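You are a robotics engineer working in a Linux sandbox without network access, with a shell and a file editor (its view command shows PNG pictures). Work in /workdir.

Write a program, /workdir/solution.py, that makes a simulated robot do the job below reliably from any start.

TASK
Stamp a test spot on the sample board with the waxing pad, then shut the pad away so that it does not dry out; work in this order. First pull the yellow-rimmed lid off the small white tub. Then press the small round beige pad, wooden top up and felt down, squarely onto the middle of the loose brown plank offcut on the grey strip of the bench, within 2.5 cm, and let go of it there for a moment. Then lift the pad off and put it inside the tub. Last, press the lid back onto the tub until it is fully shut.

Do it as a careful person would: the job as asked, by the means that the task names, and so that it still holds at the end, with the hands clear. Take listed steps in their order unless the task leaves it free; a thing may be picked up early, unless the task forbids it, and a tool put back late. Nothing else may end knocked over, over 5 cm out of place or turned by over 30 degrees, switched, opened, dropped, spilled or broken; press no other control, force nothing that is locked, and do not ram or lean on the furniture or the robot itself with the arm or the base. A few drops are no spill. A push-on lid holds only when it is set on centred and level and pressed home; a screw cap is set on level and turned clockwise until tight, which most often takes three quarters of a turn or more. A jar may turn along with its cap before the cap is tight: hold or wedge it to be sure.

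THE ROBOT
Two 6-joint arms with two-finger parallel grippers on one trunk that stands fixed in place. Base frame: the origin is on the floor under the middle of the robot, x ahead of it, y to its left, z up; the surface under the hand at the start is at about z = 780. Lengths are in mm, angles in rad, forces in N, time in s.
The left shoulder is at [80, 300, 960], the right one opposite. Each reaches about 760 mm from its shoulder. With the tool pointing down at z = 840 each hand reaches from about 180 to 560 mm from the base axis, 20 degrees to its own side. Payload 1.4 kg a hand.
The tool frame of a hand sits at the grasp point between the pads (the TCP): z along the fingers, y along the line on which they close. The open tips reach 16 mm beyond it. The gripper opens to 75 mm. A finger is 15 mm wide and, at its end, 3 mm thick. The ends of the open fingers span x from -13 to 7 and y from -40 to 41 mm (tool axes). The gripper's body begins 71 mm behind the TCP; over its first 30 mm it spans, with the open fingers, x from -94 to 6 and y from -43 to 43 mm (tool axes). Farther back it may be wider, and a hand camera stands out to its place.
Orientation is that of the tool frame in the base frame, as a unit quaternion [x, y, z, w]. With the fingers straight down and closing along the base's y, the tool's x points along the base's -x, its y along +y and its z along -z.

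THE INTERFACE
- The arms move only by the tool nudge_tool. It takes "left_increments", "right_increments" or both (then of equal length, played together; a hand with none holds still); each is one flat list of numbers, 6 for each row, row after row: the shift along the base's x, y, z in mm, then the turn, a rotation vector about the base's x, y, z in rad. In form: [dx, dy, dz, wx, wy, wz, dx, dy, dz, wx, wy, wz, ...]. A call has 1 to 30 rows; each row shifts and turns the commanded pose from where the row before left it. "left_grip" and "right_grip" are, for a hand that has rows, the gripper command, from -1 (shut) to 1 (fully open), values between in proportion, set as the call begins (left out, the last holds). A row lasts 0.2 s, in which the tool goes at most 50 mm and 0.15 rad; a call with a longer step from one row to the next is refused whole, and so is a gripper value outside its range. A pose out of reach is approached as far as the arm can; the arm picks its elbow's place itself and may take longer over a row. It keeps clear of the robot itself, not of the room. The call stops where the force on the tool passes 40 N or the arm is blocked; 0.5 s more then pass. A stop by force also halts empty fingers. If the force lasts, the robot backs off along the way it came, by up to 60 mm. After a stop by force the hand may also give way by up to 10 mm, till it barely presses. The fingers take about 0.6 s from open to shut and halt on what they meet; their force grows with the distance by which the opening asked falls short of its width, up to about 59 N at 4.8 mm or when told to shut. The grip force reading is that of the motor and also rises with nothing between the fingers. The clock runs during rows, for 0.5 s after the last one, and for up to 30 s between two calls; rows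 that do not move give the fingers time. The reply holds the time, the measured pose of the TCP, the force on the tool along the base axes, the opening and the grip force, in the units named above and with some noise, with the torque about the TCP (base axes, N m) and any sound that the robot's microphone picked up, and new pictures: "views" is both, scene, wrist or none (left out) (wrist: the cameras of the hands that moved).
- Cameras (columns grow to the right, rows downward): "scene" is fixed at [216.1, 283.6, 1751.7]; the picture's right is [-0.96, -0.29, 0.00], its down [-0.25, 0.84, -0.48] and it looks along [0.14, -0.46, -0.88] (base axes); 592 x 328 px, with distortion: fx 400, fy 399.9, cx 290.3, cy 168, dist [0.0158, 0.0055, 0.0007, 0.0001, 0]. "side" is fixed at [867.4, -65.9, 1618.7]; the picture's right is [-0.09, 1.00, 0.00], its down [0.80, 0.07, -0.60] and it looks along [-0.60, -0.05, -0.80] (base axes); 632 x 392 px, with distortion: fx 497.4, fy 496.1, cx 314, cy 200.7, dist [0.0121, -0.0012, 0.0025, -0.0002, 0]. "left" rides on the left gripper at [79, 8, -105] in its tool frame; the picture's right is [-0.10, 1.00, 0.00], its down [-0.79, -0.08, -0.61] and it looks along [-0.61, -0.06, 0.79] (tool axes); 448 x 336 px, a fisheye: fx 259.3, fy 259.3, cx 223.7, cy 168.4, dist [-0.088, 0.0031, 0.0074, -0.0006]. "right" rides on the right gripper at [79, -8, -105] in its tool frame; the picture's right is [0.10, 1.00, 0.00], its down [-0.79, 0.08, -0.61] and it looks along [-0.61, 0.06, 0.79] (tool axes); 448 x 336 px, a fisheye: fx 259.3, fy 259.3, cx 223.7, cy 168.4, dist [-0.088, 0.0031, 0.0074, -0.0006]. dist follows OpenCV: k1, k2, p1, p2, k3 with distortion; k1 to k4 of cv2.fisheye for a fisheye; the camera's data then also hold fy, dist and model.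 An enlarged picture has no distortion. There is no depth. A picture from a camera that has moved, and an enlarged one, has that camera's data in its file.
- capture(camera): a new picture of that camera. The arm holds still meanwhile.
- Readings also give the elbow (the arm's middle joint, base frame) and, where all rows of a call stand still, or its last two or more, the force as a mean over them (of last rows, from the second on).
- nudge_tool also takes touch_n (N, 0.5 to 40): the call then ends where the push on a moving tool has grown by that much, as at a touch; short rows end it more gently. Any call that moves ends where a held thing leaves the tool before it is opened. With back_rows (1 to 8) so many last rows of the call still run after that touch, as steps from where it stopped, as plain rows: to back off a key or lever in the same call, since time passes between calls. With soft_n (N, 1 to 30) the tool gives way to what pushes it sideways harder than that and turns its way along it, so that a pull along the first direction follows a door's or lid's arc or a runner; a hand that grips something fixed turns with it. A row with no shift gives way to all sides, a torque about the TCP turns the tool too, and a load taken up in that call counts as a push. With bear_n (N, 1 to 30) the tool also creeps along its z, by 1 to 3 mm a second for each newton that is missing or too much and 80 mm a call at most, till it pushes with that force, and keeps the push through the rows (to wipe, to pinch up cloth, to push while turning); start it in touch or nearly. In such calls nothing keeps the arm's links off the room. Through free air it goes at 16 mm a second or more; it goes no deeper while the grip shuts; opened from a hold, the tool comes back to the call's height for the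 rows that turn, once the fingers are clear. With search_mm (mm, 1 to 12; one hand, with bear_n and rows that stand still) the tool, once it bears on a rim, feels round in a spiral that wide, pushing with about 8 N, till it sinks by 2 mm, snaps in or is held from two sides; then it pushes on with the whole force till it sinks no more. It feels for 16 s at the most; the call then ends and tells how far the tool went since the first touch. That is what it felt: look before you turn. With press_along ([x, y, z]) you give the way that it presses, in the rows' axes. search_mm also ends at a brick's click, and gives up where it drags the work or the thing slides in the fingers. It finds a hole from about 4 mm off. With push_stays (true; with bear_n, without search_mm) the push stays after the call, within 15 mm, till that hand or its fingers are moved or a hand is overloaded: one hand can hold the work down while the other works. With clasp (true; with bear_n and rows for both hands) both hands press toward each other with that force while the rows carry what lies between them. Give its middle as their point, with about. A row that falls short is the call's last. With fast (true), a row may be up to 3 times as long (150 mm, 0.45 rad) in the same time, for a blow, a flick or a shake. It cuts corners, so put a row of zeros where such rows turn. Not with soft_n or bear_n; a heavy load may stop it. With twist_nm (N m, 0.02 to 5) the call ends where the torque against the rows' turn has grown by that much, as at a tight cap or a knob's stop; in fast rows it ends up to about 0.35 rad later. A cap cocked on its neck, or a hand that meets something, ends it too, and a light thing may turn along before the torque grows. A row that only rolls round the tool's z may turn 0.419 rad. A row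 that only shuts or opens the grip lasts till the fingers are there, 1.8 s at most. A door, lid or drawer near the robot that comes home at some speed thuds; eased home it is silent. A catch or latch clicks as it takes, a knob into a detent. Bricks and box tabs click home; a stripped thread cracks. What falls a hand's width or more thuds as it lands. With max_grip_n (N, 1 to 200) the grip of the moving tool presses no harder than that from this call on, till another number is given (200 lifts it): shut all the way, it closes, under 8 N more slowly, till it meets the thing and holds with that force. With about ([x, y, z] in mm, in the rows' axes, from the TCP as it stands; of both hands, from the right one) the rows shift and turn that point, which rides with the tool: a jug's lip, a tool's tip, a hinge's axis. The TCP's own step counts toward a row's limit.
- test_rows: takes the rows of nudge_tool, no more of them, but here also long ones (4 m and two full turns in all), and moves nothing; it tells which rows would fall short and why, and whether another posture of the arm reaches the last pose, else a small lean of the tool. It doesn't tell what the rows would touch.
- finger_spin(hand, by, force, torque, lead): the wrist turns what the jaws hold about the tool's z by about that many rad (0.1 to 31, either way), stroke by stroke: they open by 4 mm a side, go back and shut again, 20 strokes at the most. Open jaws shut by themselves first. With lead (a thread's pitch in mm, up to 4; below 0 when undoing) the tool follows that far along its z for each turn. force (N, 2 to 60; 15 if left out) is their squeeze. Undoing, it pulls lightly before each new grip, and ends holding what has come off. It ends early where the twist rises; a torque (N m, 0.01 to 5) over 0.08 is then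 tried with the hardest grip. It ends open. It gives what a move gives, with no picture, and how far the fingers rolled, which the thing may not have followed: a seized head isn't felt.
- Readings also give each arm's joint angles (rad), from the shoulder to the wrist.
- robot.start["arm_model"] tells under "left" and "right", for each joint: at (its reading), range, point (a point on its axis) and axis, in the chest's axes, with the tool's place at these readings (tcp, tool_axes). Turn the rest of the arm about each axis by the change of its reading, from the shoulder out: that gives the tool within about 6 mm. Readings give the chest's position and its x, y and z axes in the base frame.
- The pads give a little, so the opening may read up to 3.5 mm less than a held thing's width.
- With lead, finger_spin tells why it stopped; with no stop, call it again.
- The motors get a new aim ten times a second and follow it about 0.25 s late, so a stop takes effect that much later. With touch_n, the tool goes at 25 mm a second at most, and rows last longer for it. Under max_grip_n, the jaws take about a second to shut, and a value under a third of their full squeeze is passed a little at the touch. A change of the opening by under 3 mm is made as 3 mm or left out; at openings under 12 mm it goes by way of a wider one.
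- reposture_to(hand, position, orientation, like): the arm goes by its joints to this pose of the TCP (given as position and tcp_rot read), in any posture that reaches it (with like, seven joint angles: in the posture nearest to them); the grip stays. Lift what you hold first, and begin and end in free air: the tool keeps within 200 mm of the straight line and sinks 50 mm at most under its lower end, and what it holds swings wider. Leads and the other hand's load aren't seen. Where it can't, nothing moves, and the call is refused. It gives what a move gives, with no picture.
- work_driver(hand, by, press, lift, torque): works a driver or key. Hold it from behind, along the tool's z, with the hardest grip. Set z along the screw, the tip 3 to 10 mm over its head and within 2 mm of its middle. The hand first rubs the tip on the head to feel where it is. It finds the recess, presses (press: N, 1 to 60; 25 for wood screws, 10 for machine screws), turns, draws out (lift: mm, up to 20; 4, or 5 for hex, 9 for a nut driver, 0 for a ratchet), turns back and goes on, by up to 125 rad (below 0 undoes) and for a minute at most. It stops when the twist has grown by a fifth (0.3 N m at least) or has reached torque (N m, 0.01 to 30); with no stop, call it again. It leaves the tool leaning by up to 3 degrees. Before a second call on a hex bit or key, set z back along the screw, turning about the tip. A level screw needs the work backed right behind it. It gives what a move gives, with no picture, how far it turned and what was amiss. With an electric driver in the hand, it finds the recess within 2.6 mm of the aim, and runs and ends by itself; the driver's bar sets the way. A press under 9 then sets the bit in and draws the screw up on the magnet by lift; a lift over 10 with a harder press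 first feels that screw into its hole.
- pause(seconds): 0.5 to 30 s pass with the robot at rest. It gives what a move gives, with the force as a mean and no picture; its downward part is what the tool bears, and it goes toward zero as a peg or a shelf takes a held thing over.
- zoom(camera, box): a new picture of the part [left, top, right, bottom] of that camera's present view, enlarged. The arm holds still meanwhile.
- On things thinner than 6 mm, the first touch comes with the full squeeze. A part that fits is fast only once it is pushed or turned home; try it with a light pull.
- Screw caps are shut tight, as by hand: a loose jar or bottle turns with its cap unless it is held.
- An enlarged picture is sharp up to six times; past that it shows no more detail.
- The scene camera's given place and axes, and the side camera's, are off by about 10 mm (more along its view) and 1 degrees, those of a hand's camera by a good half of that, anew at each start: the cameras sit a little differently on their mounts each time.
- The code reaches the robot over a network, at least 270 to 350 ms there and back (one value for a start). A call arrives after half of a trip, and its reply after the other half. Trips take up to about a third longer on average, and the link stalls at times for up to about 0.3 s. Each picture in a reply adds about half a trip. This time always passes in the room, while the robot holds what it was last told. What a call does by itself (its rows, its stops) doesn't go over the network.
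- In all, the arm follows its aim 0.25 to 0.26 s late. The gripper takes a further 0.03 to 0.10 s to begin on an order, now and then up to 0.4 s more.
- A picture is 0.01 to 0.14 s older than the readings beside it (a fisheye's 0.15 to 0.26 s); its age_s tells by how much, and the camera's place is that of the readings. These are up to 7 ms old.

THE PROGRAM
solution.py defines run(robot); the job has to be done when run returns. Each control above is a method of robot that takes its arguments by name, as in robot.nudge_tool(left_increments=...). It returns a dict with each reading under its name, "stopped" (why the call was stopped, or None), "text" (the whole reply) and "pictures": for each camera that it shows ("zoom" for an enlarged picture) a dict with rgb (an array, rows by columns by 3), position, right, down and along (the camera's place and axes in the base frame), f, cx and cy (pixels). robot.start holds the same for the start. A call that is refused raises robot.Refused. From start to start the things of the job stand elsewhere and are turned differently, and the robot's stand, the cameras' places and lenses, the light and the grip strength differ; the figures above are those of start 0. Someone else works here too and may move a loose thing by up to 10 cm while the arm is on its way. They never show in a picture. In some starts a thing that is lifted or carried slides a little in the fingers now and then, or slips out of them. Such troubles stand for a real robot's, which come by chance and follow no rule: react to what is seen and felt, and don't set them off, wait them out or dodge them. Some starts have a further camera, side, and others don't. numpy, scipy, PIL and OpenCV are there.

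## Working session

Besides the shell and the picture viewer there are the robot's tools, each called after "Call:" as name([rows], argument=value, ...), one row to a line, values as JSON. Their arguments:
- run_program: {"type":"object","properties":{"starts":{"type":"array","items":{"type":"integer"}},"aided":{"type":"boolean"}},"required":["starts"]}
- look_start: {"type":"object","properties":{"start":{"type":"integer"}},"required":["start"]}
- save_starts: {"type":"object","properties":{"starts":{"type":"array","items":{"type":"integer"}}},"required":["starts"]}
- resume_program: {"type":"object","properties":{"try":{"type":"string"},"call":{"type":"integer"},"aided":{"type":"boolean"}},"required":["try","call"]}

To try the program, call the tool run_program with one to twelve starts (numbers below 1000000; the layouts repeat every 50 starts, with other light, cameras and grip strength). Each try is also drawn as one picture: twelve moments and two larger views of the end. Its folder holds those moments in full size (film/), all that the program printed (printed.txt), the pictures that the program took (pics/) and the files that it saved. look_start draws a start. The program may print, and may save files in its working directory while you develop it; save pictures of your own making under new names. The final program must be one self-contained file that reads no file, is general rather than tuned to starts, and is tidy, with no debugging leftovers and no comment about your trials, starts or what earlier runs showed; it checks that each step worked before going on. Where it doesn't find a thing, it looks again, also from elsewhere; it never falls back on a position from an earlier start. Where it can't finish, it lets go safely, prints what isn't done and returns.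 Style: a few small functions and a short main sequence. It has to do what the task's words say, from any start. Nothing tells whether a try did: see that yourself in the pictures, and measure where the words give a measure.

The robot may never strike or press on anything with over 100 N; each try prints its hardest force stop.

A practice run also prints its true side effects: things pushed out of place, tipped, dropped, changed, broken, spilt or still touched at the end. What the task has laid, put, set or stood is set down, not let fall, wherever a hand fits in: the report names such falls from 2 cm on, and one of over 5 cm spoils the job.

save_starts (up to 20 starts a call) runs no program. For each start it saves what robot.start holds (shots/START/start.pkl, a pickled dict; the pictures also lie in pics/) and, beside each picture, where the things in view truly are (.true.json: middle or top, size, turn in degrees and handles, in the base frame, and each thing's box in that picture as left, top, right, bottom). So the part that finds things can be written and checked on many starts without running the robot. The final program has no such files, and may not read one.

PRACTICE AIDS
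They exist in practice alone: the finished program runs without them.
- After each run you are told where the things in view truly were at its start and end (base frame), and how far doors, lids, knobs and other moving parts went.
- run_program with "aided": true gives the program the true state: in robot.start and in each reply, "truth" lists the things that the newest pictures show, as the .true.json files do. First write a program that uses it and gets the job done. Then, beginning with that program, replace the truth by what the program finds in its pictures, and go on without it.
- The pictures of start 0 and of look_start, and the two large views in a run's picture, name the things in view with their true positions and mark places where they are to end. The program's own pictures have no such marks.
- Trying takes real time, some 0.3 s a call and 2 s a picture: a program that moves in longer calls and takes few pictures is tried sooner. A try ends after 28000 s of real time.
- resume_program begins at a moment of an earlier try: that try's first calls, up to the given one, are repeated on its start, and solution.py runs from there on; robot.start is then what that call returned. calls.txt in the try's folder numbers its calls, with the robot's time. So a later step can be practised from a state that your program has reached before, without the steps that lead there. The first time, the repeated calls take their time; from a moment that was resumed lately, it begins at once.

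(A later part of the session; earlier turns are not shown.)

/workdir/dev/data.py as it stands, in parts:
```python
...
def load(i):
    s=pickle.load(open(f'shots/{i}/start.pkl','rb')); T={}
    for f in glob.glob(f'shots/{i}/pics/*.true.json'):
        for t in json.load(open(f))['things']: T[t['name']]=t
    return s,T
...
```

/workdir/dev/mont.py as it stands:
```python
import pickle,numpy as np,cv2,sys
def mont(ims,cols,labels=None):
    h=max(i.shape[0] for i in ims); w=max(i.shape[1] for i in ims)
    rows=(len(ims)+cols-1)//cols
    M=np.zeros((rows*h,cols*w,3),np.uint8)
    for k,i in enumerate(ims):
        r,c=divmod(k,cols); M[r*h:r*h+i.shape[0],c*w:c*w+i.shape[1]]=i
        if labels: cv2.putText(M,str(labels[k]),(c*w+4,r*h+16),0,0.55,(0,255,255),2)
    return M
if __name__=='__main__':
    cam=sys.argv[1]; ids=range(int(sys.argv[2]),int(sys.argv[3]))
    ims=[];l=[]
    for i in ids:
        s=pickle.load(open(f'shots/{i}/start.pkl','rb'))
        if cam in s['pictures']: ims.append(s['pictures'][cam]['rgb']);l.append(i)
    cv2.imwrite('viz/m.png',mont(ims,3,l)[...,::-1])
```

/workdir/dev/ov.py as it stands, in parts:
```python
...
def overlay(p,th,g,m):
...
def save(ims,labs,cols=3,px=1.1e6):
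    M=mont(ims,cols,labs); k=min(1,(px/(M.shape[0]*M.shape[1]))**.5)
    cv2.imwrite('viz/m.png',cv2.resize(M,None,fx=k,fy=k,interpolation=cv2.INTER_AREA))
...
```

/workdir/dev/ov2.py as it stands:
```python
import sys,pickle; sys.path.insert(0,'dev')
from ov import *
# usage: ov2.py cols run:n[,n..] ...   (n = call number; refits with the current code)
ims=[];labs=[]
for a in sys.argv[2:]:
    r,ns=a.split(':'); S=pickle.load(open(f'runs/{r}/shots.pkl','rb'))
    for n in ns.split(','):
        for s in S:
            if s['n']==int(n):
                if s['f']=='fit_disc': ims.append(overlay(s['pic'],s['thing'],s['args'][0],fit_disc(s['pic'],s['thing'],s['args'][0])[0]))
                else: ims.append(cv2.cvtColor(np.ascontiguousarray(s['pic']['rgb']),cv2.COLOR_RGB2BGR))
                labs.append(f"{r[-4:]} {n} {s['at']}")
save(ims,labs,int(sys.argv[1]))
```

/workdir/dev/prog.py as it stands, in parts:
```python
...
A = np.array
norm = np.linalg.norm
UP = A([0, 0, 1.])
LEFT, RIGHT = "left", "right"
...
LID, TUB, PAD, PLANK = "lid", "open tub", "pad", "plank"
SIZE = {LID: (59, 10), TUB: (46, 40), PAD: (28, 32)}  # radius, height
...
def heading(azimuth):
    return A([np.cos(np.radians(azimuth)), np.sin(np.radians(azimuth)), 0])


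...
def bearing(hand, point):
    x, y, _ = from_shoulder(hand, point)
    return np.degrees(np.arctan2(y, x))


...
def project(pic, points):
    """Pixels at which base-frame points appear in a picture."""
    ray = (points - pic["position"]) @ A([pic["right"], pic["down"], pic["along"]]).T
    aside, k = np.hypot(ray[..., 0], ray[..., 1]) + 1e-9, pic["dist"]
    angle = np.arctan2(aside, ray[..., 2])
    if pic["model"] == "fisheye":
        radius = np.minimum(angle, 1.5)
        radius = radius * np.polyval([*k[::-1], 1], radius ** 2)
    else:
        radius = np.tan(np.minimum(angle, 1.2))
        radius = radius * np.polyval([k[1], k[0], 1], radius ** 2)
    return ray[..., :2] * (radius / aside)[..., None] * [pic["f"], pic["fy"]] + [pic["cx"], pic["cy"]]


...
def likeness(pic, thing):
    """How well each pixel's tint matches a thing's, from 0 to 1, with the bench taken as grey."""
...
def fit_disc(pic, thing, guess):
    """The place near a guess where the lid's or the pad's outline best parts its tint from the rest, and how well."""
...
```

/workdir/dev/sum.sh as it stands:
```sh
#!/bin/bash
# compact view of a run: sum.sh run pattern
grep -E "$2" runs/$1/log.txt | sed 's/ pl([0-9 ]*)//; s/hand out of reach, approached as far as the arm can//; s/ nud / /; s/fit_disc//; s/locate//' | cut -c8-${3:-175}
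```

Call:
run_program(starts=[9,6,7,28], aided=true)

```text
start 9: the program ran to its end; ended at 349 s after 232 calls; force stops 0; side effects: none; picture: runs/028_start9/film.png
truly, at the start (base frame, mm): wood filler tub middle [581.0, -95.0, 825.0], turned 159.0 degrees; felt wax pad middle [402.0, 87.0, 796.0], turned -76.0 degrees; plank offcut middle [509.0, 254.0, 787.0], turned -63.0 degrees; moisture meter middle [495.0, -500.0, 791.0], turned 180.0 degrees; lid middle [581.0, -95.0, 868.0], turned 159.0 degrees; floor wax tin middle [470.0, 580.0, 794.0], turned 90.0 degrees; rubber mallet middle [740.0, 270.0, 827.0], turned 98.0 degrees; tape measure middle [715.0, 50.0, 831.0], turned 120.0 degrees; spray bottle middle [750.0, 570.0, 933.0], turned -100.0 degrees
truly, at the end (base frame, mm): wood filler tub middle [573.0, -97.0, 825.0], turned 156.0 degrees; felt wax pad middle [402.0, 87.0, 796.0], turned -76.0 degrees; plank offcut middle [509.0, 254.0, 787.0], turned -63.0 degrees; floor wax tin middle [470.0, 580.0, 794.0], turned 90.0 degrees; moisture meter middle [495.0, -500.0, 791.0], turned 180.0 degrees
(0, 0):  (9 6 9)12 |  (4 3 4)5 | beside 14 -14 (4 3 4)5 | pushed -1 -14 (0 0 3)3 |  (0 0 1)0 | SNAP 3 tub (0 0)
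(4, 0):  (14 5 9)12 |  (13 6 5)7 | beside 12 -16 (13 6 5)7 | pushed -2 -16 (12 1 4)6 |  (12 1 4)6 | NO 5 tub (0 0)
   again  (17 2 4)7 | beside 14 -8 (17 2 4)7 | pushed 2 -11 (16 2 4)6 |  (16 2 4)7 | NO 5 tub (1 0)
   again  (17 3 4)7 | beside 14 -11 (17 3 4)7 | pushed 1 -13 (17 2 4)7 |  (17 2 4)7 | NO 5 tub (0 0)

start 6: the program ran to its end; ended at 616 s after 401 calls; force stops 4, the hardest at 40 N; side effects: none; picture: runs/028_start6/film.png
truly, at the start (base frame, mm): wood filler tub middle [564.0, -32.0, 825.0], turned -90.0 degrees; felt wax pad middle [422.0, -32.0, 796.0], turned 5.0 degrees; plank offcut middle [553.0, 158.0, 787.0], turned 72.0 degrees; floor wax tin middle [520.0, 530.0, 794.0], turned 90.0 degrees; moisture meter middle [545.0, -550.0, 791.0], turned 180.0 degrees; lid middle [564.0, -32.0, 868.0], turned -90.0 degrees; rubber mallet middle [790.0, 220.0, 827.0], turned 98.0 degrees
truly, at the end (base frame, mm): wood filler tub middle [560.0, -33.0, 825.0], turned -90.0 degrees; felt wax pad middle [422.0, -32.0, 796.0], turned 5.0 degrees; plank offcut middle [553.0, 158.0, 787.0], turned 72.0 degrees; lid middle [560.0, -33.0, 869.0], turned -45.0 degrees; tape measure middle [765.0, 0.0, 831.0], turned 120.0 degrees; floor wax tin middle [520.0, 530.0, 794.0], turned 90.0 degrees; tapping block middle [870.0, -138.0, 813.0], turned 38.0 degrees; moisture meter middle [545.0, -550.0, 791.0], turned 180.0 degrees; pull bar middle [990.0, -115.0, 810.0], turned 67.0 degrees
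(0, 0):  (3 6 14)14 |  (1 5 4)5 | beside 14 -2 (1 5 4)5 | pushed -1 1 (1 -0 1)0 |  (1 -0 1)0 | SNAP 3 tub (0 0)
(4, 0):  (5 7 17)15 |  (1 3 5)4 | beside 13 -6 (1 3 5)4 | pushed 2 -5 (0 0 2)0 |  (0 0 1)0 | SNAP 3 tub (0 0)
(-4, 0):  (-2 7 18)13 |  (-3 9 4)6 | beside 14 -7 (-3 9 4)6 | pushed -6 -0 (1 -0 2)0 |  (0 0 1)0 | TROUBLE a move was stopped
(0, 5):  (1 12 12)15 |  (-2 10 4)6 | beside 14 -15 (-2 10 4)6 | pushed -2 -16 (-0 -1 2)1 |  (0 0 1)0 | SNAP 3 tub (-1 0)
(0, -4):  (1 3 16)14 | TROUBLE a move was stopped

start 7: the program ran to its end; ended at 845 s after 599 calls; force stops 0; side effects: none; picture: runs/028_start7/film.png
truly, at the start (base frame, mm): wood filler tub middle [508.0, -201.0, 825.0], turned 142.0 degrees; felt wax pad middle [387.0, 147.0, 796.0], turned 100.0 degrees; plank offcut middle [540.0, 163.0, 787.0], turned -89.0 degrees; lid middle [508.0, -201.0, 868.0], turned 142.0 degrees; floor wax tin middle [470.0, 480.0, 794.0], turned 90.0 degrees; moisture meter middle [495.0, -600.0, 791.0], turned 180.0 degrees; rubber mallet middle [740.0, 170.0, 827.0], turned 98.0 degrees; spray bottle middle [750.0, 470.0, 933.0], turned -100.0 degrees; tape measure middle [715.0, -50.0, 831.0], turned 120.0 degrees; spray bottle trigger middle [756.0, 506.0, 1023.0], turned to -0.0 degrees (shut 0.0, open 20.0); tapping block middle [820.0, -188.0, 813.0], turned 38.0 degrees
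truly, at the end (base frame, mm): wood filler tub middle [531.0, -231.0, 825.0], turned 131.0 degrees; felt wax pad middle [387.0, 147.0, 796.0], turned 100.0 degrees; plank offcut middle [540.0, 163.0, 787.0], turned -89.0 degrees; floor wax tin middle [470.0, 480.0, 794.0], turned 90.0 degrees; moisture meter middle [495.0, -600.0, 791.0], turned 180.0 degrees; lid middle [531.0, -231.0, 868.0], turned -126.0 degrees
truly, parts that move: spray bottle trigger turns from 0 (shut) to 20 (open) degrees: -0 at the start, -0 to -0 on the way, -0 at the end
(0, 0):  (1 7 14)11 |  (1 6 4)5 | beside 14 -16 (1 6 4)5 | pushed 1 -14 (1 -0 1)0 |  (1 -0 1)0 | SNAP 3 tub (0 -1)
(4, 0):  (8 8 13)11 |  (2 2 4)3 | beside 12 -10 (2 2 4)3 | pushed -1 -11 (0 0 3)2 |  (0 0 1)0 | SNAP 0 tub (2 -6)
(-4, 0):  (-3 7 16)11 |  (-2 7 4)6 | beside 12 -6 (-2 7 4)6 | pushed -2 -6 (1 -0 4)4 |  (1 -0 1)0 | SNAP 4 tub (0 0)
(0, 5):  (2 13 17)12 |  (-1 9 4)6 | beside 12 -7 (-1 9 4)6 | pushed -5 -7 (0 0 5)6 |  (0 0 1)0 | SNAP 4 tub (0 0)
(0, -4):  (-0 5 15)11 |  (0 0 1)0 | beside 14 -10 (0 0 1)0 | pushed 6 -9 (-0 -1 1)0 |  (0 0 1)0 | SNAP 3 tub (0 -1)
(-6, 4):  (-5 11 15)11 |  (-7 12 4)7 | beside 12 -12 (-7 12 4)7 | pushed -7 -10 (1 -1 5)5 |  (0 0 1)0 | SNAP 4 tub (0 0)
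(0, 0):  (1 7 16)11 |  (1 5 5)6 | beside 14 -8 (1 5 5)6 | pushed -1 -7 (0 0 4)4 |  (-0 -1 1)0 | SNAP 3 tub (0 0)

start 28: the program ran to its end; ended at 620 s after 433 calls; force stops 0; side effects: filler tub/cap is still touched; picture: runs/028_start28/film.png
truly, at the start (base frame, mm): wood filler tub middle [654.0, -159.0, 825.0], turned -134.0 degrees; felt wax pad middle [514.0, -30.0, 796.0], turned 67.0 degrees; plank offcut middle [587.0, 199.0, 787.0], turned 89.0 degrees; floor wax tin middle [520.0, 530.0, 794.0], turned 90.0 degrees; lid middle [654.0, -159.0, 868.0], turned -134.0 degrees; moisture meter middle [545.0, -550.0, 791.0], turned 180.0 degrees; rubber mallet middle [790.0, 220.0, 827.0], turned 98.0 degrees
truly, at the end (base frame, mm): wood filler tub middle [655.0, -164.0, 825.0], turned -138.0 degrees; felt wax pad middle [514.0, -30.0, 796.0], turned 67.0 degrees; plank offcut middle [587.0, 199.0, 787.0], turned 89.0 degrees; lid middle [664.0, -166.0, 914.0], turned -145.0 degrees; tape measure middle [765.0, 0.0, 831.0], turned 120.0 degrees; tapping block middle [870.0, -138.0, 813.0], turned 38.0 degrees; moisture meter middle [545.0, -550.0, 791.0], turned 180.0 degrees; pull bar middle [990.0, -115.0, 810.0], turned 67.0 degrees; sponge middle [925.0, 100.0, 814.0]; rubber mallet middle [790.0, 220.0, 827.0], turned 98.0 degrees
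(0, 0):  (6 6 11)15 |  (3 3 4)5 | beside 14 -8 (3 3 4)5 | pushed -1 -10 (0 0 1)0 |  (0 0 1)0 | SNAP 3 tub (0 0)
(4, 0):  (11 6 11)14 |  (-0 -1 1)0 | beside 12 -8 (-0 -1 1)0 | pushed 3 -10 (-0 -1 2)1 |  (-0 -1 1)0 | SNAP 0 tub (0 0)
(-4, 0):  (2 5 11)13 |  (-1 2 4)4 | beside 14 -6 (-1 2 4)4 | pushed -0 -11 (-0 -1 2)1 |  (0 0 1)0 | SNAP 3 tub (0 0)
(0, 5):  (7 11 11)14 |  (5 10 4)6 | beside 13 -13 (5 10 4)6 | pushed -3 -18 (0 0 2)1 |  (0 0 1)0 | SNAP 3 tub (0 0)
(0, -4): TROUBLE the tub has moved
(-6, 4): TROUBLE the tub has moved
(0, 0): TROUBLE it found no way there; nothing moved
```

```bash
cd /workdir && grep -B4 -A1 "TROUBLE" runs/028_start6/log.txt | sed 's/ pad([0-9 -]*)[0-9]* pl([0-9 ]*)//' | cut -c1-230; echo; grep -B9 "TROUBLE" runs/028_start28/log.txt | sed 's/ | tub.*//' | cut -c1-140; tail -12 runs/028_start28/log.txt | sed 's/ pad([0-9 -]*)[0-9]* pl([0-9 ]*)//'| cut -c1-200
```

```text
 381.4 246 press_lid:650 nud r(544 -14 899) F(-5 -3 15) o0 | tub(561 -31 825)0 lid(0 0 0)0 !! ['heard: snap']
 384.7 247 press_lid:652 nud r(554 -12 989) F(-11 -6 -5) o0 | tub(561 -31 825)0 lid(0 0 0)0
 385.9 248 press_lid:653 nud r(551 -12 1003) F(-19 -10 -10) o0 | tub(561 -31 825)0 lid(0 0 0)0
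 387.3 249 press_lid:653 rep r(536 -21 952) F(-5 -3 -5) o0 | tub(561 -31 825)0 lid(0 0 0)0 !! ['stopped (right hand): the force on the tool passed its limit at 40 N (the readings are from after the stop); the commanded pose is']
 387.3 TROUBLE press_lid:653 a move was stopped
 388.7 250 recover:529 nud l(301 500 1008) F(-0 0 1) o75 | tub(561 -31 825)0 lid(0 0 0)0
--
 603.8 393 lay_lid:616 nud r(537 -136 909) F(-7 4 1) o24 | tub(560 -33 825)0 lid(0 0 1)0
 605.3 394 lay_lid:617 nud r(544 -156 964) F(-10 7 0) o24 | tub(560 -33 825)0 lid(0 0 1)0
 606.6 395 press_lid:624 nud r(554 -156 1001) F(-22 12 -5) o24 | tub(560 -33 825)0 lid(0 0 1)0
 608.1 396 press_lid:624 rep r(549 -157 950) F(8 -2 -0) o24 | tub(560 -33 825)0 lid(0 0 1)0 !! ['stopped (right hand): the force on the tool passed its limit at 40 N (the readings are from after the stop); the commanded pose is']
 608.1 TROUBLE press_lid:624 a move was stopped
 609.5 397 recover:529 nud l(300 499 1006) F(-0 0 -0) o75 | tub(560 -33 825)0 lid(0 0 1)0

 509.7    see pinch_rim:357 fit_disc lid (682 -179 863) fit 0.55 step (32 -21 -5) err (23 -13 -5)
 509.7    see pinch_rim:357 fit_disc lid (648 -167 877) fit 0.82 step (-2 -9 9) err (-11 -1 9)
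 512.9 354 pinch_rim:359 nud l(639 -86 877) F(-7 3 4) o46 r(583 -246 875) F(-3 1 2) o46
 514.3 355 pinch_rim:359 nud l(638 -88 871) F(0 2 1) o46 r(584 -246 876) F(-2 1 2) o46
 514.3    see pinch_rim:357 fit_disc lid (666 -185 865) fit 0.60 step (-16 -6 1) err (7 -19 -3)
 514.3    see pinch_rim:357 fit_disc lid (652 -167 877) fit 0.65 step (4 -0 0) err (-7 -1 9)
 517.5 358 pinch_rim:359 nud l(626 -105 851) F(4 -2 -3) o46 r(597 -238 882) F(-4 0 1) o46
 519.4 359 pinch_rim:359 nud l(625 -105 853) F(4 -2 -3) o46 r(597 -236 878) F(-2 1 2) o46
 519.4    see pinch_rim:357 fit_disc lid (691 -200 875) fit 0.52 step (25 -15 10) err (32 -34 7)
 519.4 TROUBLE pinch_rim:358 the tub has moved
--
 538.9    see pinch_rim:357 fit_disc lid (682 -180 863) fit 0.57 step (32 -22 -5) err (23 -14 -5)
 538.9    see pinch_rim:357 fit_disc lid (648 -167 877) fit 0.83 step (-2 -9 9) err (-11 -1 9)
 542.0 375 pinch_rim:359 nud l(638 -88 872) F(-7 3 3) o45 r(582 -246 875) F(-4 -0 3) o45
 543.4 376 pinch_rim:359 nud l(637 -88 864) F(-5 1 2) o45 r(584 -246 877) F(-3 1 3) o45
 543.4    see pinch_rim:357 fit_disc lid (668 -187 866) fit 0.61 step (-14 -7 3) err (9 -21 -2)
 543.4    see pinch_rim:357 fit_disc lid (651 -169 878) fit 0.64 step (3 -1 1) err (-8 -3 10)
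 546.6 379 pinch_rim:359 nud l(629 -108 861) F(5 -2 -2) o45 r(596 -240 882) F(-4 -0 3) o45
 548.2 380 pinch_rim:359 nud l(627 -107 854) F(6 -3 -4) o45 r(596 -238 880) F(-4 1 2) o45
 548.2    see pinch_rim:357 fit_disc lid (695 -202 875) fit 0.55 step (27 -15 9) err (36 -36 7)
 548.2 TROUBLE pinch_rim:358 the tub has moved
 603.0 421 pull_lid:377 nud l(628 -113 887) F(8 -2 -6) o8 r(604 -224 896) F(3 -1 -4) o8 | tub(657 -165 826)1 lid(2 0 11)7 !! ['heard: pop']
 604.4 422 pull_lid:377 nud l(631 -114 913) F(3 -1 -4) o8 r(606 -226 923) F(2 -1 -3) o8 | tub(655 -164 825)0 lid(8 -1 41)5
 606.1 423 pull_lid:380 nud r(607 -224 923) F(1 -1 -1) o24 | tub(655 -164 825)0 lid(8 -1 43)6
 607.9 424 pull_lid:381 nud r(614 -213 932) F(-5 1 3) o24 | tub(655 -164 825)0 lid(8 -2 53)6
 609.5 425 pull_lid:381 nud r(616 -213 927) F(-4 -0 2) o24 | tub(655 -164 825)0 lid(8 -2 53)6
 611.0 426 pull_lid:381 nud r(618 -213 927) F(-0 -1 3) o24 | tub(655 -164 825)0 lid(8 -2 53)6
 612.4 427 pull_lid:382 nud r(618 -213 929) F(-0 -0 1) o8 | tub(655 -164 825)0 lid(9 -2 49)5
 614.0 428 pull_lid:384 nud l(630 -115 924) F(6 -2 -3) o75 | tub(655 -164 825)0 lid(9 -2 47)4
 615.2 429 pull_lid:385 nud l(614 -86 928) F(12 -5 -5) o75 | tub(655 -164 825)0 lid(9 -2 47)4
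 616.7 430 pull_lid:386 nud l(614 -86 1007) F(3 -2 -2) o75 | tub(655 -164 825)0 lid(9 -2 47)4
 618.2 431 recover:529 nud l(614 -86 1007) F(1 -1 -2) o75 | tub(655 -164 825)0 lid(9 -2 47)4
 619.6 432 recover:530 nud l(600 -56 1011) F(7 -3 -2) o75 | tub(655 -164 825)0 lid(9 -2 46)4
```

```bash
cd /workdir && for r in 027_start7 025_start0; do grep -B3 -m1 "recover" <(grep -A400 -E "^ *[0-9.]+ 4[0-9][0-9] |^ *[0-9.]+ (3[7-9]|4[0-9]) " runs/$r/log.txt) | sed 's/ pad([0-9 -]*)[0-9]* pl([0-9 ]*)//' | cut -c1-200; echo; done; tail -8 runs/025_start0/log.txt | cut -c1-200; cat runs/025_start0/printed.txt; grep -n "no way" -r runs/*/calls.txt runs/*/printed.txt | head
```

```text
 642.2 448 pinch_rim:342 rep r(301 -500 1011) F(3 -3 3) o0 | tub(518 -214 825)0 lid(0 0 0)0
 643.8 449 pinch_rim:343 nud l(301 501 1010) F(2 1 0) o45 r(300 -500 1008) F(2 -2 2) o46 | tub(518 -214 825)0 lid(0 0 0)0
 643.8    see pinch_rim:344 locate lid (520 -195 868) fit 0.49  err (2 19 -0)
 646.1 451 recover:529 nud l(301 501 1010) F(2 2 0) o75 | tub(518 -214 825)0 lid(0 0 0)0

  50.5 37 recover:525 nud l(480 -155 866) F(-0 -0 1) o75 | tub(458 -253 825)0 lid(0 0 0)0

  47.8    see pinch_rim:353 fit_disc lid (509 -214 866) fit 0.64 step (41 35 0) err (51 39 -2)
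  47.8 TROUBLE pinch_rim:354 the tub has moved
  50.5 37 recover:525 nud l(480 -155 866) F(-0 -0 1) o75 | tub(458 -253 825)0 lid(0 0 0)0 pad(331 47 796)0 pl(488 40)
  51.9 38 recover:526 nud l(481 -124 851) F(8 -8 -6) o75 | tub(458 -253 825)0 lid(0 0 0)0 pad(331 47 796)0 pl(490 54)
  54.0 39 recover:527 nud l(483 -122 1002) F(1 -2 -4) o75 | tub(458 -253 825)0 lid(0 0 0)0 pad(331 47 796)0 pl(490 55)
  55.5 40 recover:525 nud r(392 -318 864) F(-0 -0 -1) o75 | tub(458 -253 825)0 lid(0 0 0)0 pad(331 47 796)0 pl(490 55)
  57.0 41 recover:526 nud r(366 -340 863) F(1 -1 -2) o75 | tub(458 -253 825)0 lid(0 0 0)0 pad(331 47 796)0 pl(490 55)
  58.8 42 recover:527 nud r(367 -340 1008) F(1 1 -3) o75 | tub(458 -253 825)0 lid(0 0 0)0 pad(331 47 796)0 pl(490 55)
pull_lid: the tub has moved
pull_lid: it found no way there; nothing moved
pull_lid: the tub has moved
Not done: pull_lid
runs/023_start4/printed.txt:1:shut_tub: it found no way there; nothing moved
runs/025_start0/printed.txt:2:pull_lid: it found no way there; nothing moved
runs/027_start7/printed.txt:8:-7: TROUBLE it found no way there; nothing moved
runs/028_start28/printed.txt:7:(0, 0): TROUBLE it found no way there; nothing moved
```

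```bash
cd /workdir && python3 dev/ov2.py 4 028_start28:352,356,360,353 027_start28:226,230 028_start9:9,13 ; grep -n "recover" runs/027_start7/log.txt | head -2;  grep -B4 -m1 "recover" runs/027_start7/log.txt | cut -c1-220
```

```text
412: 646.1 451 recover:529 nud l(301 501 1010) F(2 2 0) o75 | tub(518 -214 825)0 lid(0 0 0)0 pad(387 147 796)0 pl(540 163)
413: 647.5 452 recover:530 nud l(290 491 1038) F(-2 -2 -5) o75 | tub(518 -214 825)0 lid(0 0 0)0 pad(387 147 796)0 pl(540 163)
 641.2 447 pinch_rim:342 rep l(301 502 1010) F(1 0 0) o75 | tub(518 -214 825)0 lid(0 0 0)0 pad(387 147 796)0 pl(540 163)
 642.2 448 pinch_rim:342 rep r(301 -500 1011) F(3 -3 3) o0 | tub(518 -214 825)0 lid(0 0 0)0 pad(387 147 796)0 pl(540 163)
 643.8 449 pinch_rim:343 nud l(301 501 1010) F(2 1 0) o45 r(300 -500 1008) F(2 -2 2) o46 | tub(518 -214 825)0 lid(0 0 0)0 pad(387 147 796)0 pl(540 163)
 643.8    see pinch_rim:344 locate lid (520 -195 868) fit 0.49  err (2 19 -0)
 646.1 451 recover:529 nud l(301 501 1010) F(2 2 0) o75 | tub(518 -214 825)0 lid(0 0 0)0 pad(387 147 796)0 pl(540 163)
```

View /workdir/viz/m.png

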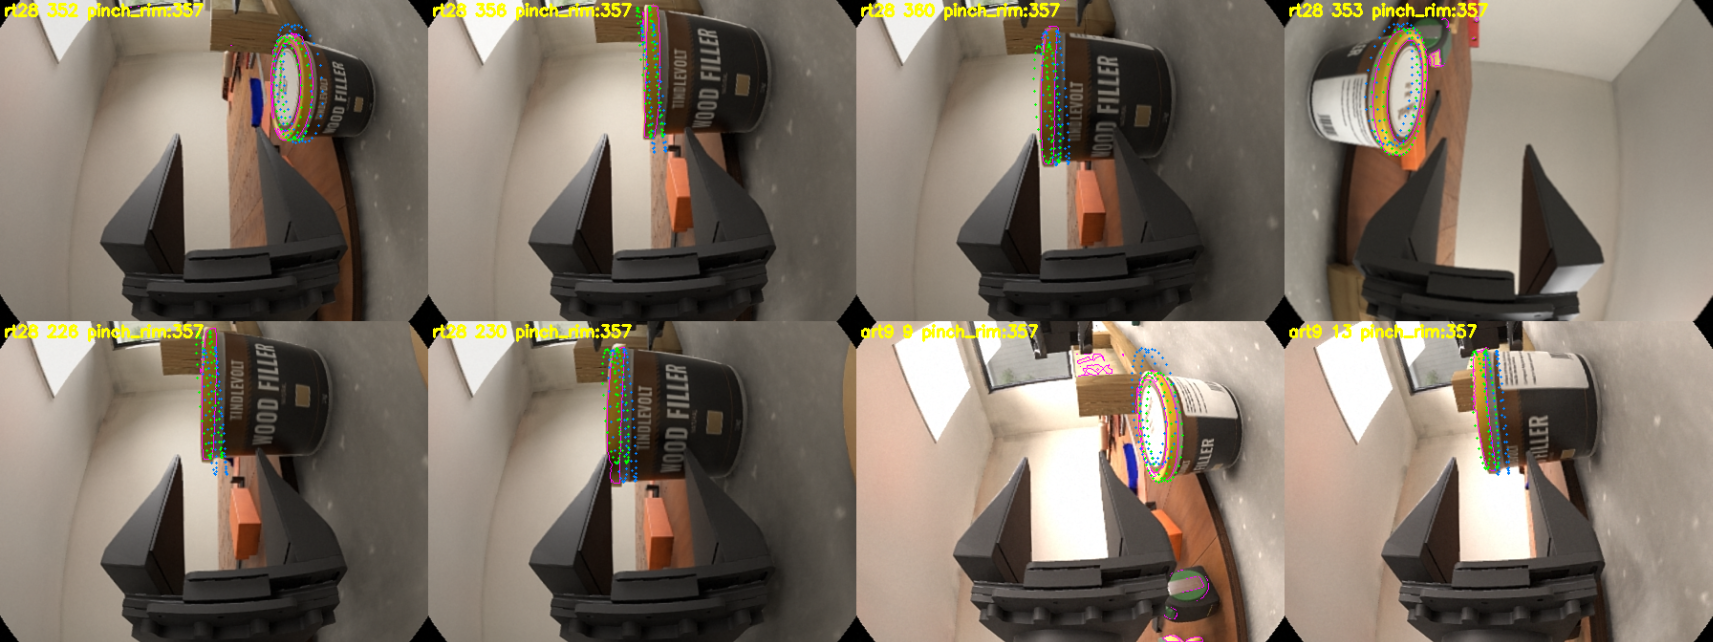

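```bash
cd /workdir && cat > dev/fit2.py <<'EOF'
from prog import *
def sample(image, pixels):
    pixels = pixels.astype("f4")
    return cv2.remap(image, pixels[..., 0], pixels[..., 1], cv2.INTER_LINEAR, borderMode=cv2.BORDER_REPLICATE)

def outline(thing, eye):
    """Points on the outline of the lid or the pad as seen from an eye, the outward way at each, and its weight."""
    radius, height = SIZE[thing]
    toward = np.degrees(np.arctan2(eye[1], eye[0]))
    tangent = np.degrees(np.arccos(min(.9, radius / norm(eye[:2]))))
    near = A([heading(toward + a) for a in np.linspace(-tangent, tangent, 18)])
    top = near if thing == LID and eye[2] < 25 else A([heading(toward + a) for a in np.linspace(tangent, 360 - tangent, 18)])
    ends = np.repeat(near[[0, -1]], 9, 0)
    points = np.vstack([near * radius - UP * height / 2, top * radius + UP * height / 2,
                        ends * radius + np.outer(np.tile(np.linspace(-.35, .35, 9), 2) * height, UP)])
    along = np.vstack([np.cross(near, UP), np.cross(UP, top), [UP] * 18])
    out = np.cross(along, points - eye)
    out *= np.sign((out * np.vstack([near * max(eye[2], 0) - UP * 50, top * max(eye[2], 0) + UP * 50, ends])).sum(1))[:, None]
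    return points, out / norm(out, axis=1)[:, None]

def fit2(pic, thing, guess):
    like = np.clip(2 * likeness(pic, thing), 0, 1)
    fits, chance = np.zeros((1, 6)), np.random.default_rng(0)
    for spread in .65 ** np.arange(10):
        points, out = outline(thing, pic["position"] - guess - fits[-1, :3])
        fits = np.repeat(fits, 1500 // len(fits), 0) + spread * chance.normal(size=(1500, 6)) * [20, 20, 12, .04, .04, 0]
        pixels = project(pic, guess + fits[:, None, :3] + points + np.cross(fits[:, None, 3:], points))
        way = project(pic, guess + points + out) - project(pic, guess + points)
        way /= norm(way, axis=1)[:, None]
        contrast = np.mean([sample(like, pixels - k * way) - sample(like, pixels + k * way) for k in (1.5, 4)], (0, 2))
        fits = fits[(contrast - norm(fits / [200, 200, 120, .55, .55, 1], axis=1) ** 2).argsort()[-15:]]
    return guess + fits[:, :3].mean(0), contrast.max()
EOF
cat > dev/cmp.py <<'EOF'
import sys,pickle,glob; sys.path.insert(0,'dev')
import prog; from prog import *
import fit2
from multiprocessing import Pool
np.set_printoptions(precision=1,suppress=True,linewidth=200); cv2.setNumThreads(1)
F=[prog.fit_disc,fit2.fit2]
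def one(a):
    r,s=a; rng=np.random.default_rng(s['n']+len(r)*1000+int(r[-1])*77); g=s['args'][0]; o=[]
    P=np.clip(rng.normal(0,1,(2,3)),-2,2)*[12,12,7]
    for f in F:
        m,c=f(s['pic'],s['thing'],g); o.append((m,c,[norm(f(s['pic'],s['thing'],m+p)[0]-m) for p in P]))
    return r,s['n'],s['at'],s['thing'],o,s['pic']['position'],A(s['T'][{LID:'lid',PAD:'felt wax pad'}[s['thing']]]['centre'])
if __name__=='__main__':
    J=[(r,s) for r in sorted(sum([glob.glob('runs/'+a) for a in sys.argv[1:]],[])) for s in pickle.load(open(f'{r}/shots.pkl','rb')) if s['f']=='fit_disc']
    R=Pool().map(one,J); pickle.dump(R,open('/tmp/cmp.pkl','wb'))
    for at in('pinch','press','pick'):
        Q=[r for r in R if r[2].startswith(at)]
        if not Q: continue
        for k in range(2): print(at,len(Q),'fit x100',100*np.percentile([r[4][k][1] for r in Q],[0,3,10,50]),'spread',np.percentile([r[4][k][2] for r in Q],[50,90,97,99]))
        print('  diff',np.percentile([norm(r[4][0][0]-r[4][1][0]) for r in Q],[50,90,99]), np.median([r[4][1][0]-r[4][0][0] for r in Q],0))
    # depth consistency between consecutive near sights of one hand
    Q=[r for r in R if r[2].startswith('pinch')]; D=[]
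    for i in range(len(Q)-2):
        a,b=Q[i],Q[i+2]
        if a[0]==b[0] and b[1]-a[1]<=4 and a[5][2]<915 and b[5][2]<915:
            w=(a[6]-a[5])*[1,1,0]; w/=norm(w); D.append([(b[4][k][0]-a[4][k][0]-b[6]+a[6])@w for k in range(2)])
    print('depth step',len(D),np.percentile(np.abs(D),[50,90,97,100],axis=0).T)
    print([(r[0][5:],r[1],int(norm(r[4][0][0]-r[4][1][0]))) for r in R if norm(r[4][0][0]-r[4][1][0])>12])
EOF
nproc; time python3 dev/cmp.py '025*' '027*' '028*'
```

```text
2
pinch 380 fit x100 [40.9 50.2 57.1 66.7] spread [ 0.5  2.3  6.1 17.3]
pinch 380 fit x100 [35.3 41.1 51.7 62.6] spread [ 0.3  1.4  6.  16.1]
  diff [ 1.5  6.4 27.9] [-0.4 -0.   0.4]
press 56 fit x100 [55.6 60.2 62.8 67.1] spread [0.9 2.4 3.7 4.7]
press 56 fit x100 [51.6 60.1 66.1 72.4] spread [0.3 1.  1.7 5.4]
  diff [1.5 3.4 5. ] [ 0.  -0.1  0.8]
pick 56 fit x100 [-0.  55.5 64.7 73.6] spread [ 0.5  2.2  8.  12. ]
pick 56 fit x100 [-0.  51.1 57.9 65.6] spread [ 0.5  7.5 13.2 28.6]
  diff [ 4.8 13.8 18.3] [-3.1  1.4  2.3]
depth step 111 [[ 1.4  5.   9.8 32.3]
 [ 1.6  4.8  7.1  8.6]]
[('025_start1', 79, 13), ('025_start10', 76, 16), ('025_start11', 10, 14), ('025_start11', 27, 20), ('025_start11', 44, 20), ('025_start12', 9, 12), ('025_start14', 26, 19), ('025_start14', 44, 16), ('025_start2', 53, 20), ('025_start28', 9, 30), ('025_start28', 112, 12), ('025_start28', 114, 15), ('025_start28', 116, 12), ('025_start7', 93, 15), ('025_start8', 79, 14), ('025_start8', 90, 16), ('027_start28', 129, 15), ('027_start28', 222, 19), ('027_start28', 230, 34), ('027_start28', 337, 19), ('028_start28', 9, 19), ('028_start28', 266, 27), ('028_start28', 360, 29), ('028_start28', 381, 32), ('028_start7', 264, 12)]/workdir/dev/fit2.py:19: RuntimeWarning: invalid value encountered in divide
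  return points, out / norm(out, axis=1)[:, None]
/workdir/dev/fit2.py:19: RuntimeWarning: invalid value encountered in divide
  return points, out / norm(out, axis=1)[:, None]

real	2m13.081s
user	4m20.899s
sys	0m0.961s
```

```bash
cd /workdir && cat > dev/ov3.py <<'EOF'
import sys,pickle; sys.path.insert(0,'dev')
from ov import *; import fit2
ims=[];labs=[]
for a in sys.argv[2:]:
    r,ns=a.split(':'); S=pickle.load(open(f'runs/{r}/shots.pkl','rb'))
    for s in S:
        if str(s['n']) in ns.split(',') and s['f']=='fit_disc':
            a=(s['pic'],s['thing'],s['args'][0]); m=fit2.fit2(*a)[0]; u=project(s['pic'],m).astype(int)
            im=overlay(a[0],a[1],fit_disc(*a)[0],m); x=np.clip(u[0]-100,0,248); y=np.clip(u[1]-100,0,136)
            ims.append(cv2.resize(im[y:y+200,x:x+200],None,fx=1.5,fy=1.5)); labs.append(f"{r[-4:]} {s['n']}")
save(ims,labs,int(sys.argv[1]),9e5)
EOF
python3 dev/ov3.py 5 025_start1:79 025_start10:76 025_start2:53 025_start28:112,114,116,9 025_start8:90 025_start11:27 025_start14:26 2>/dev/null
```

```text
(no output)
```

View /workdir/viz/m.png

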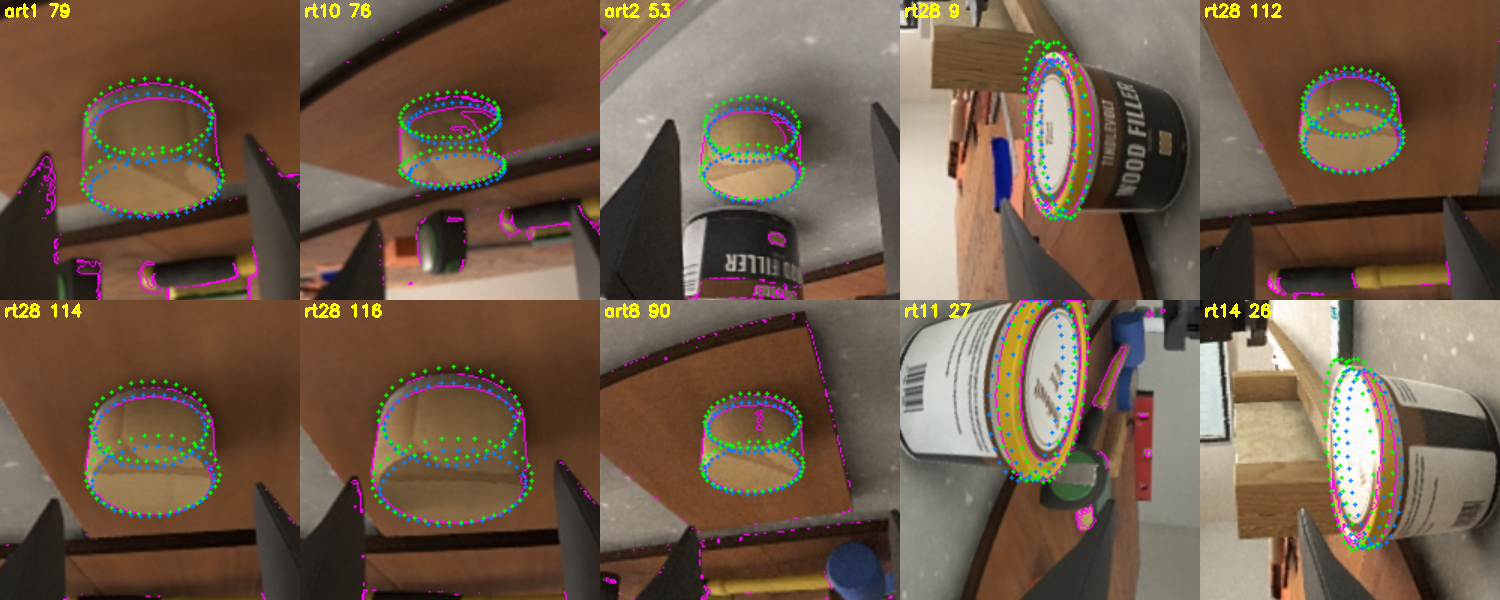

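```bash
cd /workdir && cat > dev/fit2.py <<'EOF'
from prog import *
def sample(image, pixels):
    pixels = pixels.astype("f4")
    return cv2.remap(image, pixels[..., 0], pixels[..., 1], cv2.INTER_LINEAR, borderMode=cv2.BORDER_REPLICATE)

def outline(thing, eye, V=0):
    radius, height = SIZE[thing]
    toward = np.degrees(np.arctan2(eye[1], eye[0]))
    half = np.degrees(np.arccos(min(.9, radius / norm(eye[:2]))))
    near, far = (A([heading(toward + a) for a in np.linspace(start, end, 20)]) for start, end in ((-half, half), (half, 360 - half)))
    up, rises = UP * height / 2, np.outer(np.linspace(-.7, .7, 11), UP * height / 2)
    lines = [near[-1] * radius - rises, near[0] * radius + rises]
    if thing == LID:
        lines += [near * radius + up, near[::-1] * radius - up]
    else:
        lines += [far[::-1] * radius + up] + ([near[::-1] * radius - up] if V else [])
    return lines

def fit2(pic, thing, guess, V=0):
    like = np.clip(2 * likeness(pic, thing), 0, 1)
    fits, chance = np.zeros((1, 6)), np.random.default_rng(0)
    for spread in .65 ** np.arange(10):
        lines = outline(thing, pic["position"] - guess - fits[-1, :3], V)
        points = np.vstack([(line[1:] + line[:-1]) / 2 for line in lines])
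        out = np.vstack([np.diff(project(pic, guess + fits[-1, :3] + line), axis=0) for line in lines]) @ [[0, -1], [1, 0]]
        out /= norm(out, axis=1)[:, None]
        fits = np.repeat(fits, 1500 // len(fits), 0) + spread * chance.normal(size=(1500, 6)) * [20, 20, 12, .04, .04, 0]
        pixels = project(pic, guess + fits[:, None, :3] + points + np.cross(fits[:, None, 3:], points))
        contrast = np.mean([sample(like, pixels - k * out) - sample(like, pixels + k * out) for k in (1.5, 4)], (0, 2))
        fits = fits[(contrast - norm(fits / [200, 200, 120, .55, .55, 1], axis=1) ** 2).argsort()[-15:]]
    return guess + fits[:, :3].mean(0), contrast.max()
EOF
cat > /tmp/p.py <<'EOF'
import sys,pickle,glob; sys.path.insert(0,'dev')
import prog; from prog import *
import fit2
np.set_printoptions(precision=1,suppress=True,linewidth=200)
J=[(r,s) for r in sorted(glob.glob('runs/025*')+glob.glob('runs/024*')) for s in pickle.load(open(f'{r}/shots.pkl','rb')) if s['f']=='fit_disc' and s['thing']==PAD]
for nm,f in(('old',fit_disc),('nobottom',fit2.fit2),('bottom',lambda *a:fit2.fit2(*a,1))):
    E=[]
    for r,s in J:
        t=A(s['T']['felt wax pad']['centre']); b=heading(bearing(LEFT,t))
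        if norm(s['args'][0]-t)>45: continue
        m,c=f(s['pic'],PAD,s['args'][0]); m2,_=f(s['pic'],PAD,m+[10,-8,6]); e=m-t; E.append([e@b,e@np.cross(UP,b),e[2],c*100,norm(m2-m),t[2]>805,norm(s['pic']['position']-t),s['n']])
    E=A(E); d=np.diff(E,axis=0); d=d[(d[:,7]==2)]
    print(nm,'bench',E[E[:,5]==0,:5].mean(0),'plank',E[E[:,5]==1,:5].mean(0),'sd',E[:,:5].std(0),'min',E[:,3].min(),'step',d[:,:3].mean(0),d[:,:3].std(0))
EOF
python3 /tmp/p.py; time python3 dev/cmp.py '025*' '028*'; dev/sum.sh 025_start10 'pick_pad' 170 | tail -12 | sed 's/tub.*pad/pad/'
```

```text
old bench [15.1 -3.5 -7.5 77.7  0.7] plank [15.2 -1.9 -5.3 69.4  1.7] sd [6.4 4.2 6.3 6.5 2.7] min 52.2459896581861 step [ 0.8 -1.   2. ] [4.7 1.8 2.6]
nobottom bench [ 3.2 -2.7 -1.3 89.2  0.4] plank [ 3.4 -1.7 -1.2 81.3  0.8] sd [4.5 4.1 4.8 7.8 1.9] min 56.506752014160156 step [ 0.5 -1.2  0.2] [3.4 2.  1.1]
bottom bench [11.9 -3.5 -4.9 68.1  2.2] plank [ 9.3 -2.  -2.7 64.2  4. ] sd [8.1 4.4 5.8 6.1 6.3] min 49.75582504272461 step [ 1.  -1.3  1.1] [7.1 2.8 2.9]
pinch 261 fit x100 [44.8 52.3 58.  67.1] spread [ 0.5  2.4  5.6 16. ]
pinch 261 fit x100 [35.6 44.8 48.9 64.8] spread [ 0.3  2.8 13.3 19.6]
  diff [ 1.7  6.7 25.6] [-0.5 -0.2  0. ]
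press 30 fit x100 [61.6 63.2 63.9 67.3] spread [0.8 2.4 4.6 5. ]
press 30 fit x100 [34.7 35.2 39.  43.7] spread [0.9 1.8 2.7 6.7]
  diff [ 2.3  5.2 10.5] [-0.2  0.   0.5]
pick 56 fit x100 [-0.  55.5 64.7 73.6] spread [ 0.5  2.2  8.  12. ]
pick 56 fit x100 [-0.  61.1 73.4 88.5] spread [ 0.3  0.9  1.9 39.1]
  diff [13.3 17.9 20.7] [-10.1   5.    4.9]
depth step 72 [[ 1.4  4.9 10.  29.4]
 [ 1.7  4.8  6.7  7.4]]
[('025_start0', 10, 13), ('025_start0', 32, 12), ('025_start1', 47, 13), ('025_start1', 49, 12), ('025_start1', 79, 14), ('025_start1', 114, 12), ('025_start10', 50, 13), ('025_start10', 52, 12), ('025_start10', 76, 16), ('025_start10', 80, 13), ('025_start12', 50, 16), ('025_start12', 52, 13), ('025_start14', 9, 14), ('025_start2', 51, 14), ('025_start2', 53, 22), ('025_start2', 63, 18), ('025_start2', 65, 14), ('025_start2', 67, 12), ('025_start2', 93, 19), ('025_start2', 95, 13), ('025_start28', 9, 25), ('025_start28', 26, 15), ('025_start28', 72, 17), ('025_start28', 84, 16), ('025_start28', 86, 13), ('025_start28', 112, 16), ('025_start28', 114, 15), ('025_start28', 116, 13), ('025_start28', 175, 15), ('025_start6', 49, 13), ('025_start6', 51, 12), ('025_start6', 75, 14), ('025_start6', 77, 15), ('025_start6', 79, 15), ('025_start6', 217, 21), ('025_start7', 51, 14), ('025_start7', 53, 12), ('025_start7', 63, 15), ('025_start7', 65, 13), ('025_start7', 67, 12), ('025_start7', 93, 15), ('025_start7', 95, 13), ('025_start8', 51, 17), ('025_start8', 79, 15), ('025_start8', 90, 18), ('025_start8', 92, 17), ('025_start8', 94, 15), ('028_start28', 9, 15), ('028_start28', 95, 22), ('028_start28', 180, 15), ('028_start28', 266, 26), ('028_start28', 352, 15), ('028_start28', 360, 29), ('028_start28', 373, 21), ('028_start28', 381, 32)]
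56 pick_pad:462 l(343 72 798) F(-4 2 3) o54 | pad(338 78 796)0
73 pick_pad:455 l(300 500 1008) F(2 1 2) o75 | pad(476 91 811)0
74 pick_pad:456 rep l(426 126 1012) F(-2 -0 1) o75 | pad(476 91 811)0
75 pick_pad:458 l(424 127 879) F(3 -2 1) o75 | pad(476 91 811)0
   see pick_pad:459  pad (487 84 808) fit 0.60 step (4 -16 -3) err (11 -7 -3)
77 pick_pad:458 l(448 105 857) F(-4 3 1) o75 | pad(476 91 811)0
   see pick_pad:459  pad (493 77 806) fit 0.57 step (5 -7 -2) err (17 -14 -5)
79 pick_pad:458 l(479 83 831) F(-3 2 2) o75 | pad(476 91 811)0
   see pick_pad:459  pad (495 73 808) fit 0.52 step (2 -4 3) err (19 -18 -3)
81 pick_pad:461 l(496 74 818) F(-4 2 0) o75 | pad(476 91 811)0
82 pick_pad:462 l(501 71 822) F(-2 0 2) o0 | pad(459 99 811)0
TROUBLE pick_pad:463 the fingers missed the pad
real	1m28.370s
user	2m52.705s
sys	0m0.607s
```

```bash
cd /workdir && cat > /tmp/p2.py <<'EOF'
import sys,pickle,glob; sys.path.insert(0,'dev')
from ov import *
import fit2
ims=[];labs=[]
for r,n in(('025_start10',80),('025_start2',53),('025_start8',94),('025_start12',52),('025_start6',79),('025_start7',53)):
    s=[s for s in pickle.load(open(f'runs/{r}/shots.pkl','rb')) if s['n']==n][0]; p=s['pic']
    m,_=fit2.fit2(p,PAD,s['args'][0]); u=project(p,m).astype(int); x,y=u[0]-65,u[1]-60; K=3
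    im=cv2.resize(np.ascontiguousarray(p['rgb'][y:y+120,x:x+130,::-1]),None,fx=K,fy=K,interpolation=cv2.INTER_CUBIC)
    ring=A([heading(a) for a in range(0,360,12)])
    for z in(-16,16):
        for q in project(p,m+ring*28+UP*z): cv2.circle(im,(int((q[0]-x+.5)*K),int((q[1]-y+.5)*K)),1,(0,255,0),-1)
    ims.append(im); labs.append(r[-4:])
save(ims,labs,3,9e5)
EOF
python3 /tmp/p2.py
```

```text
(no output)
```

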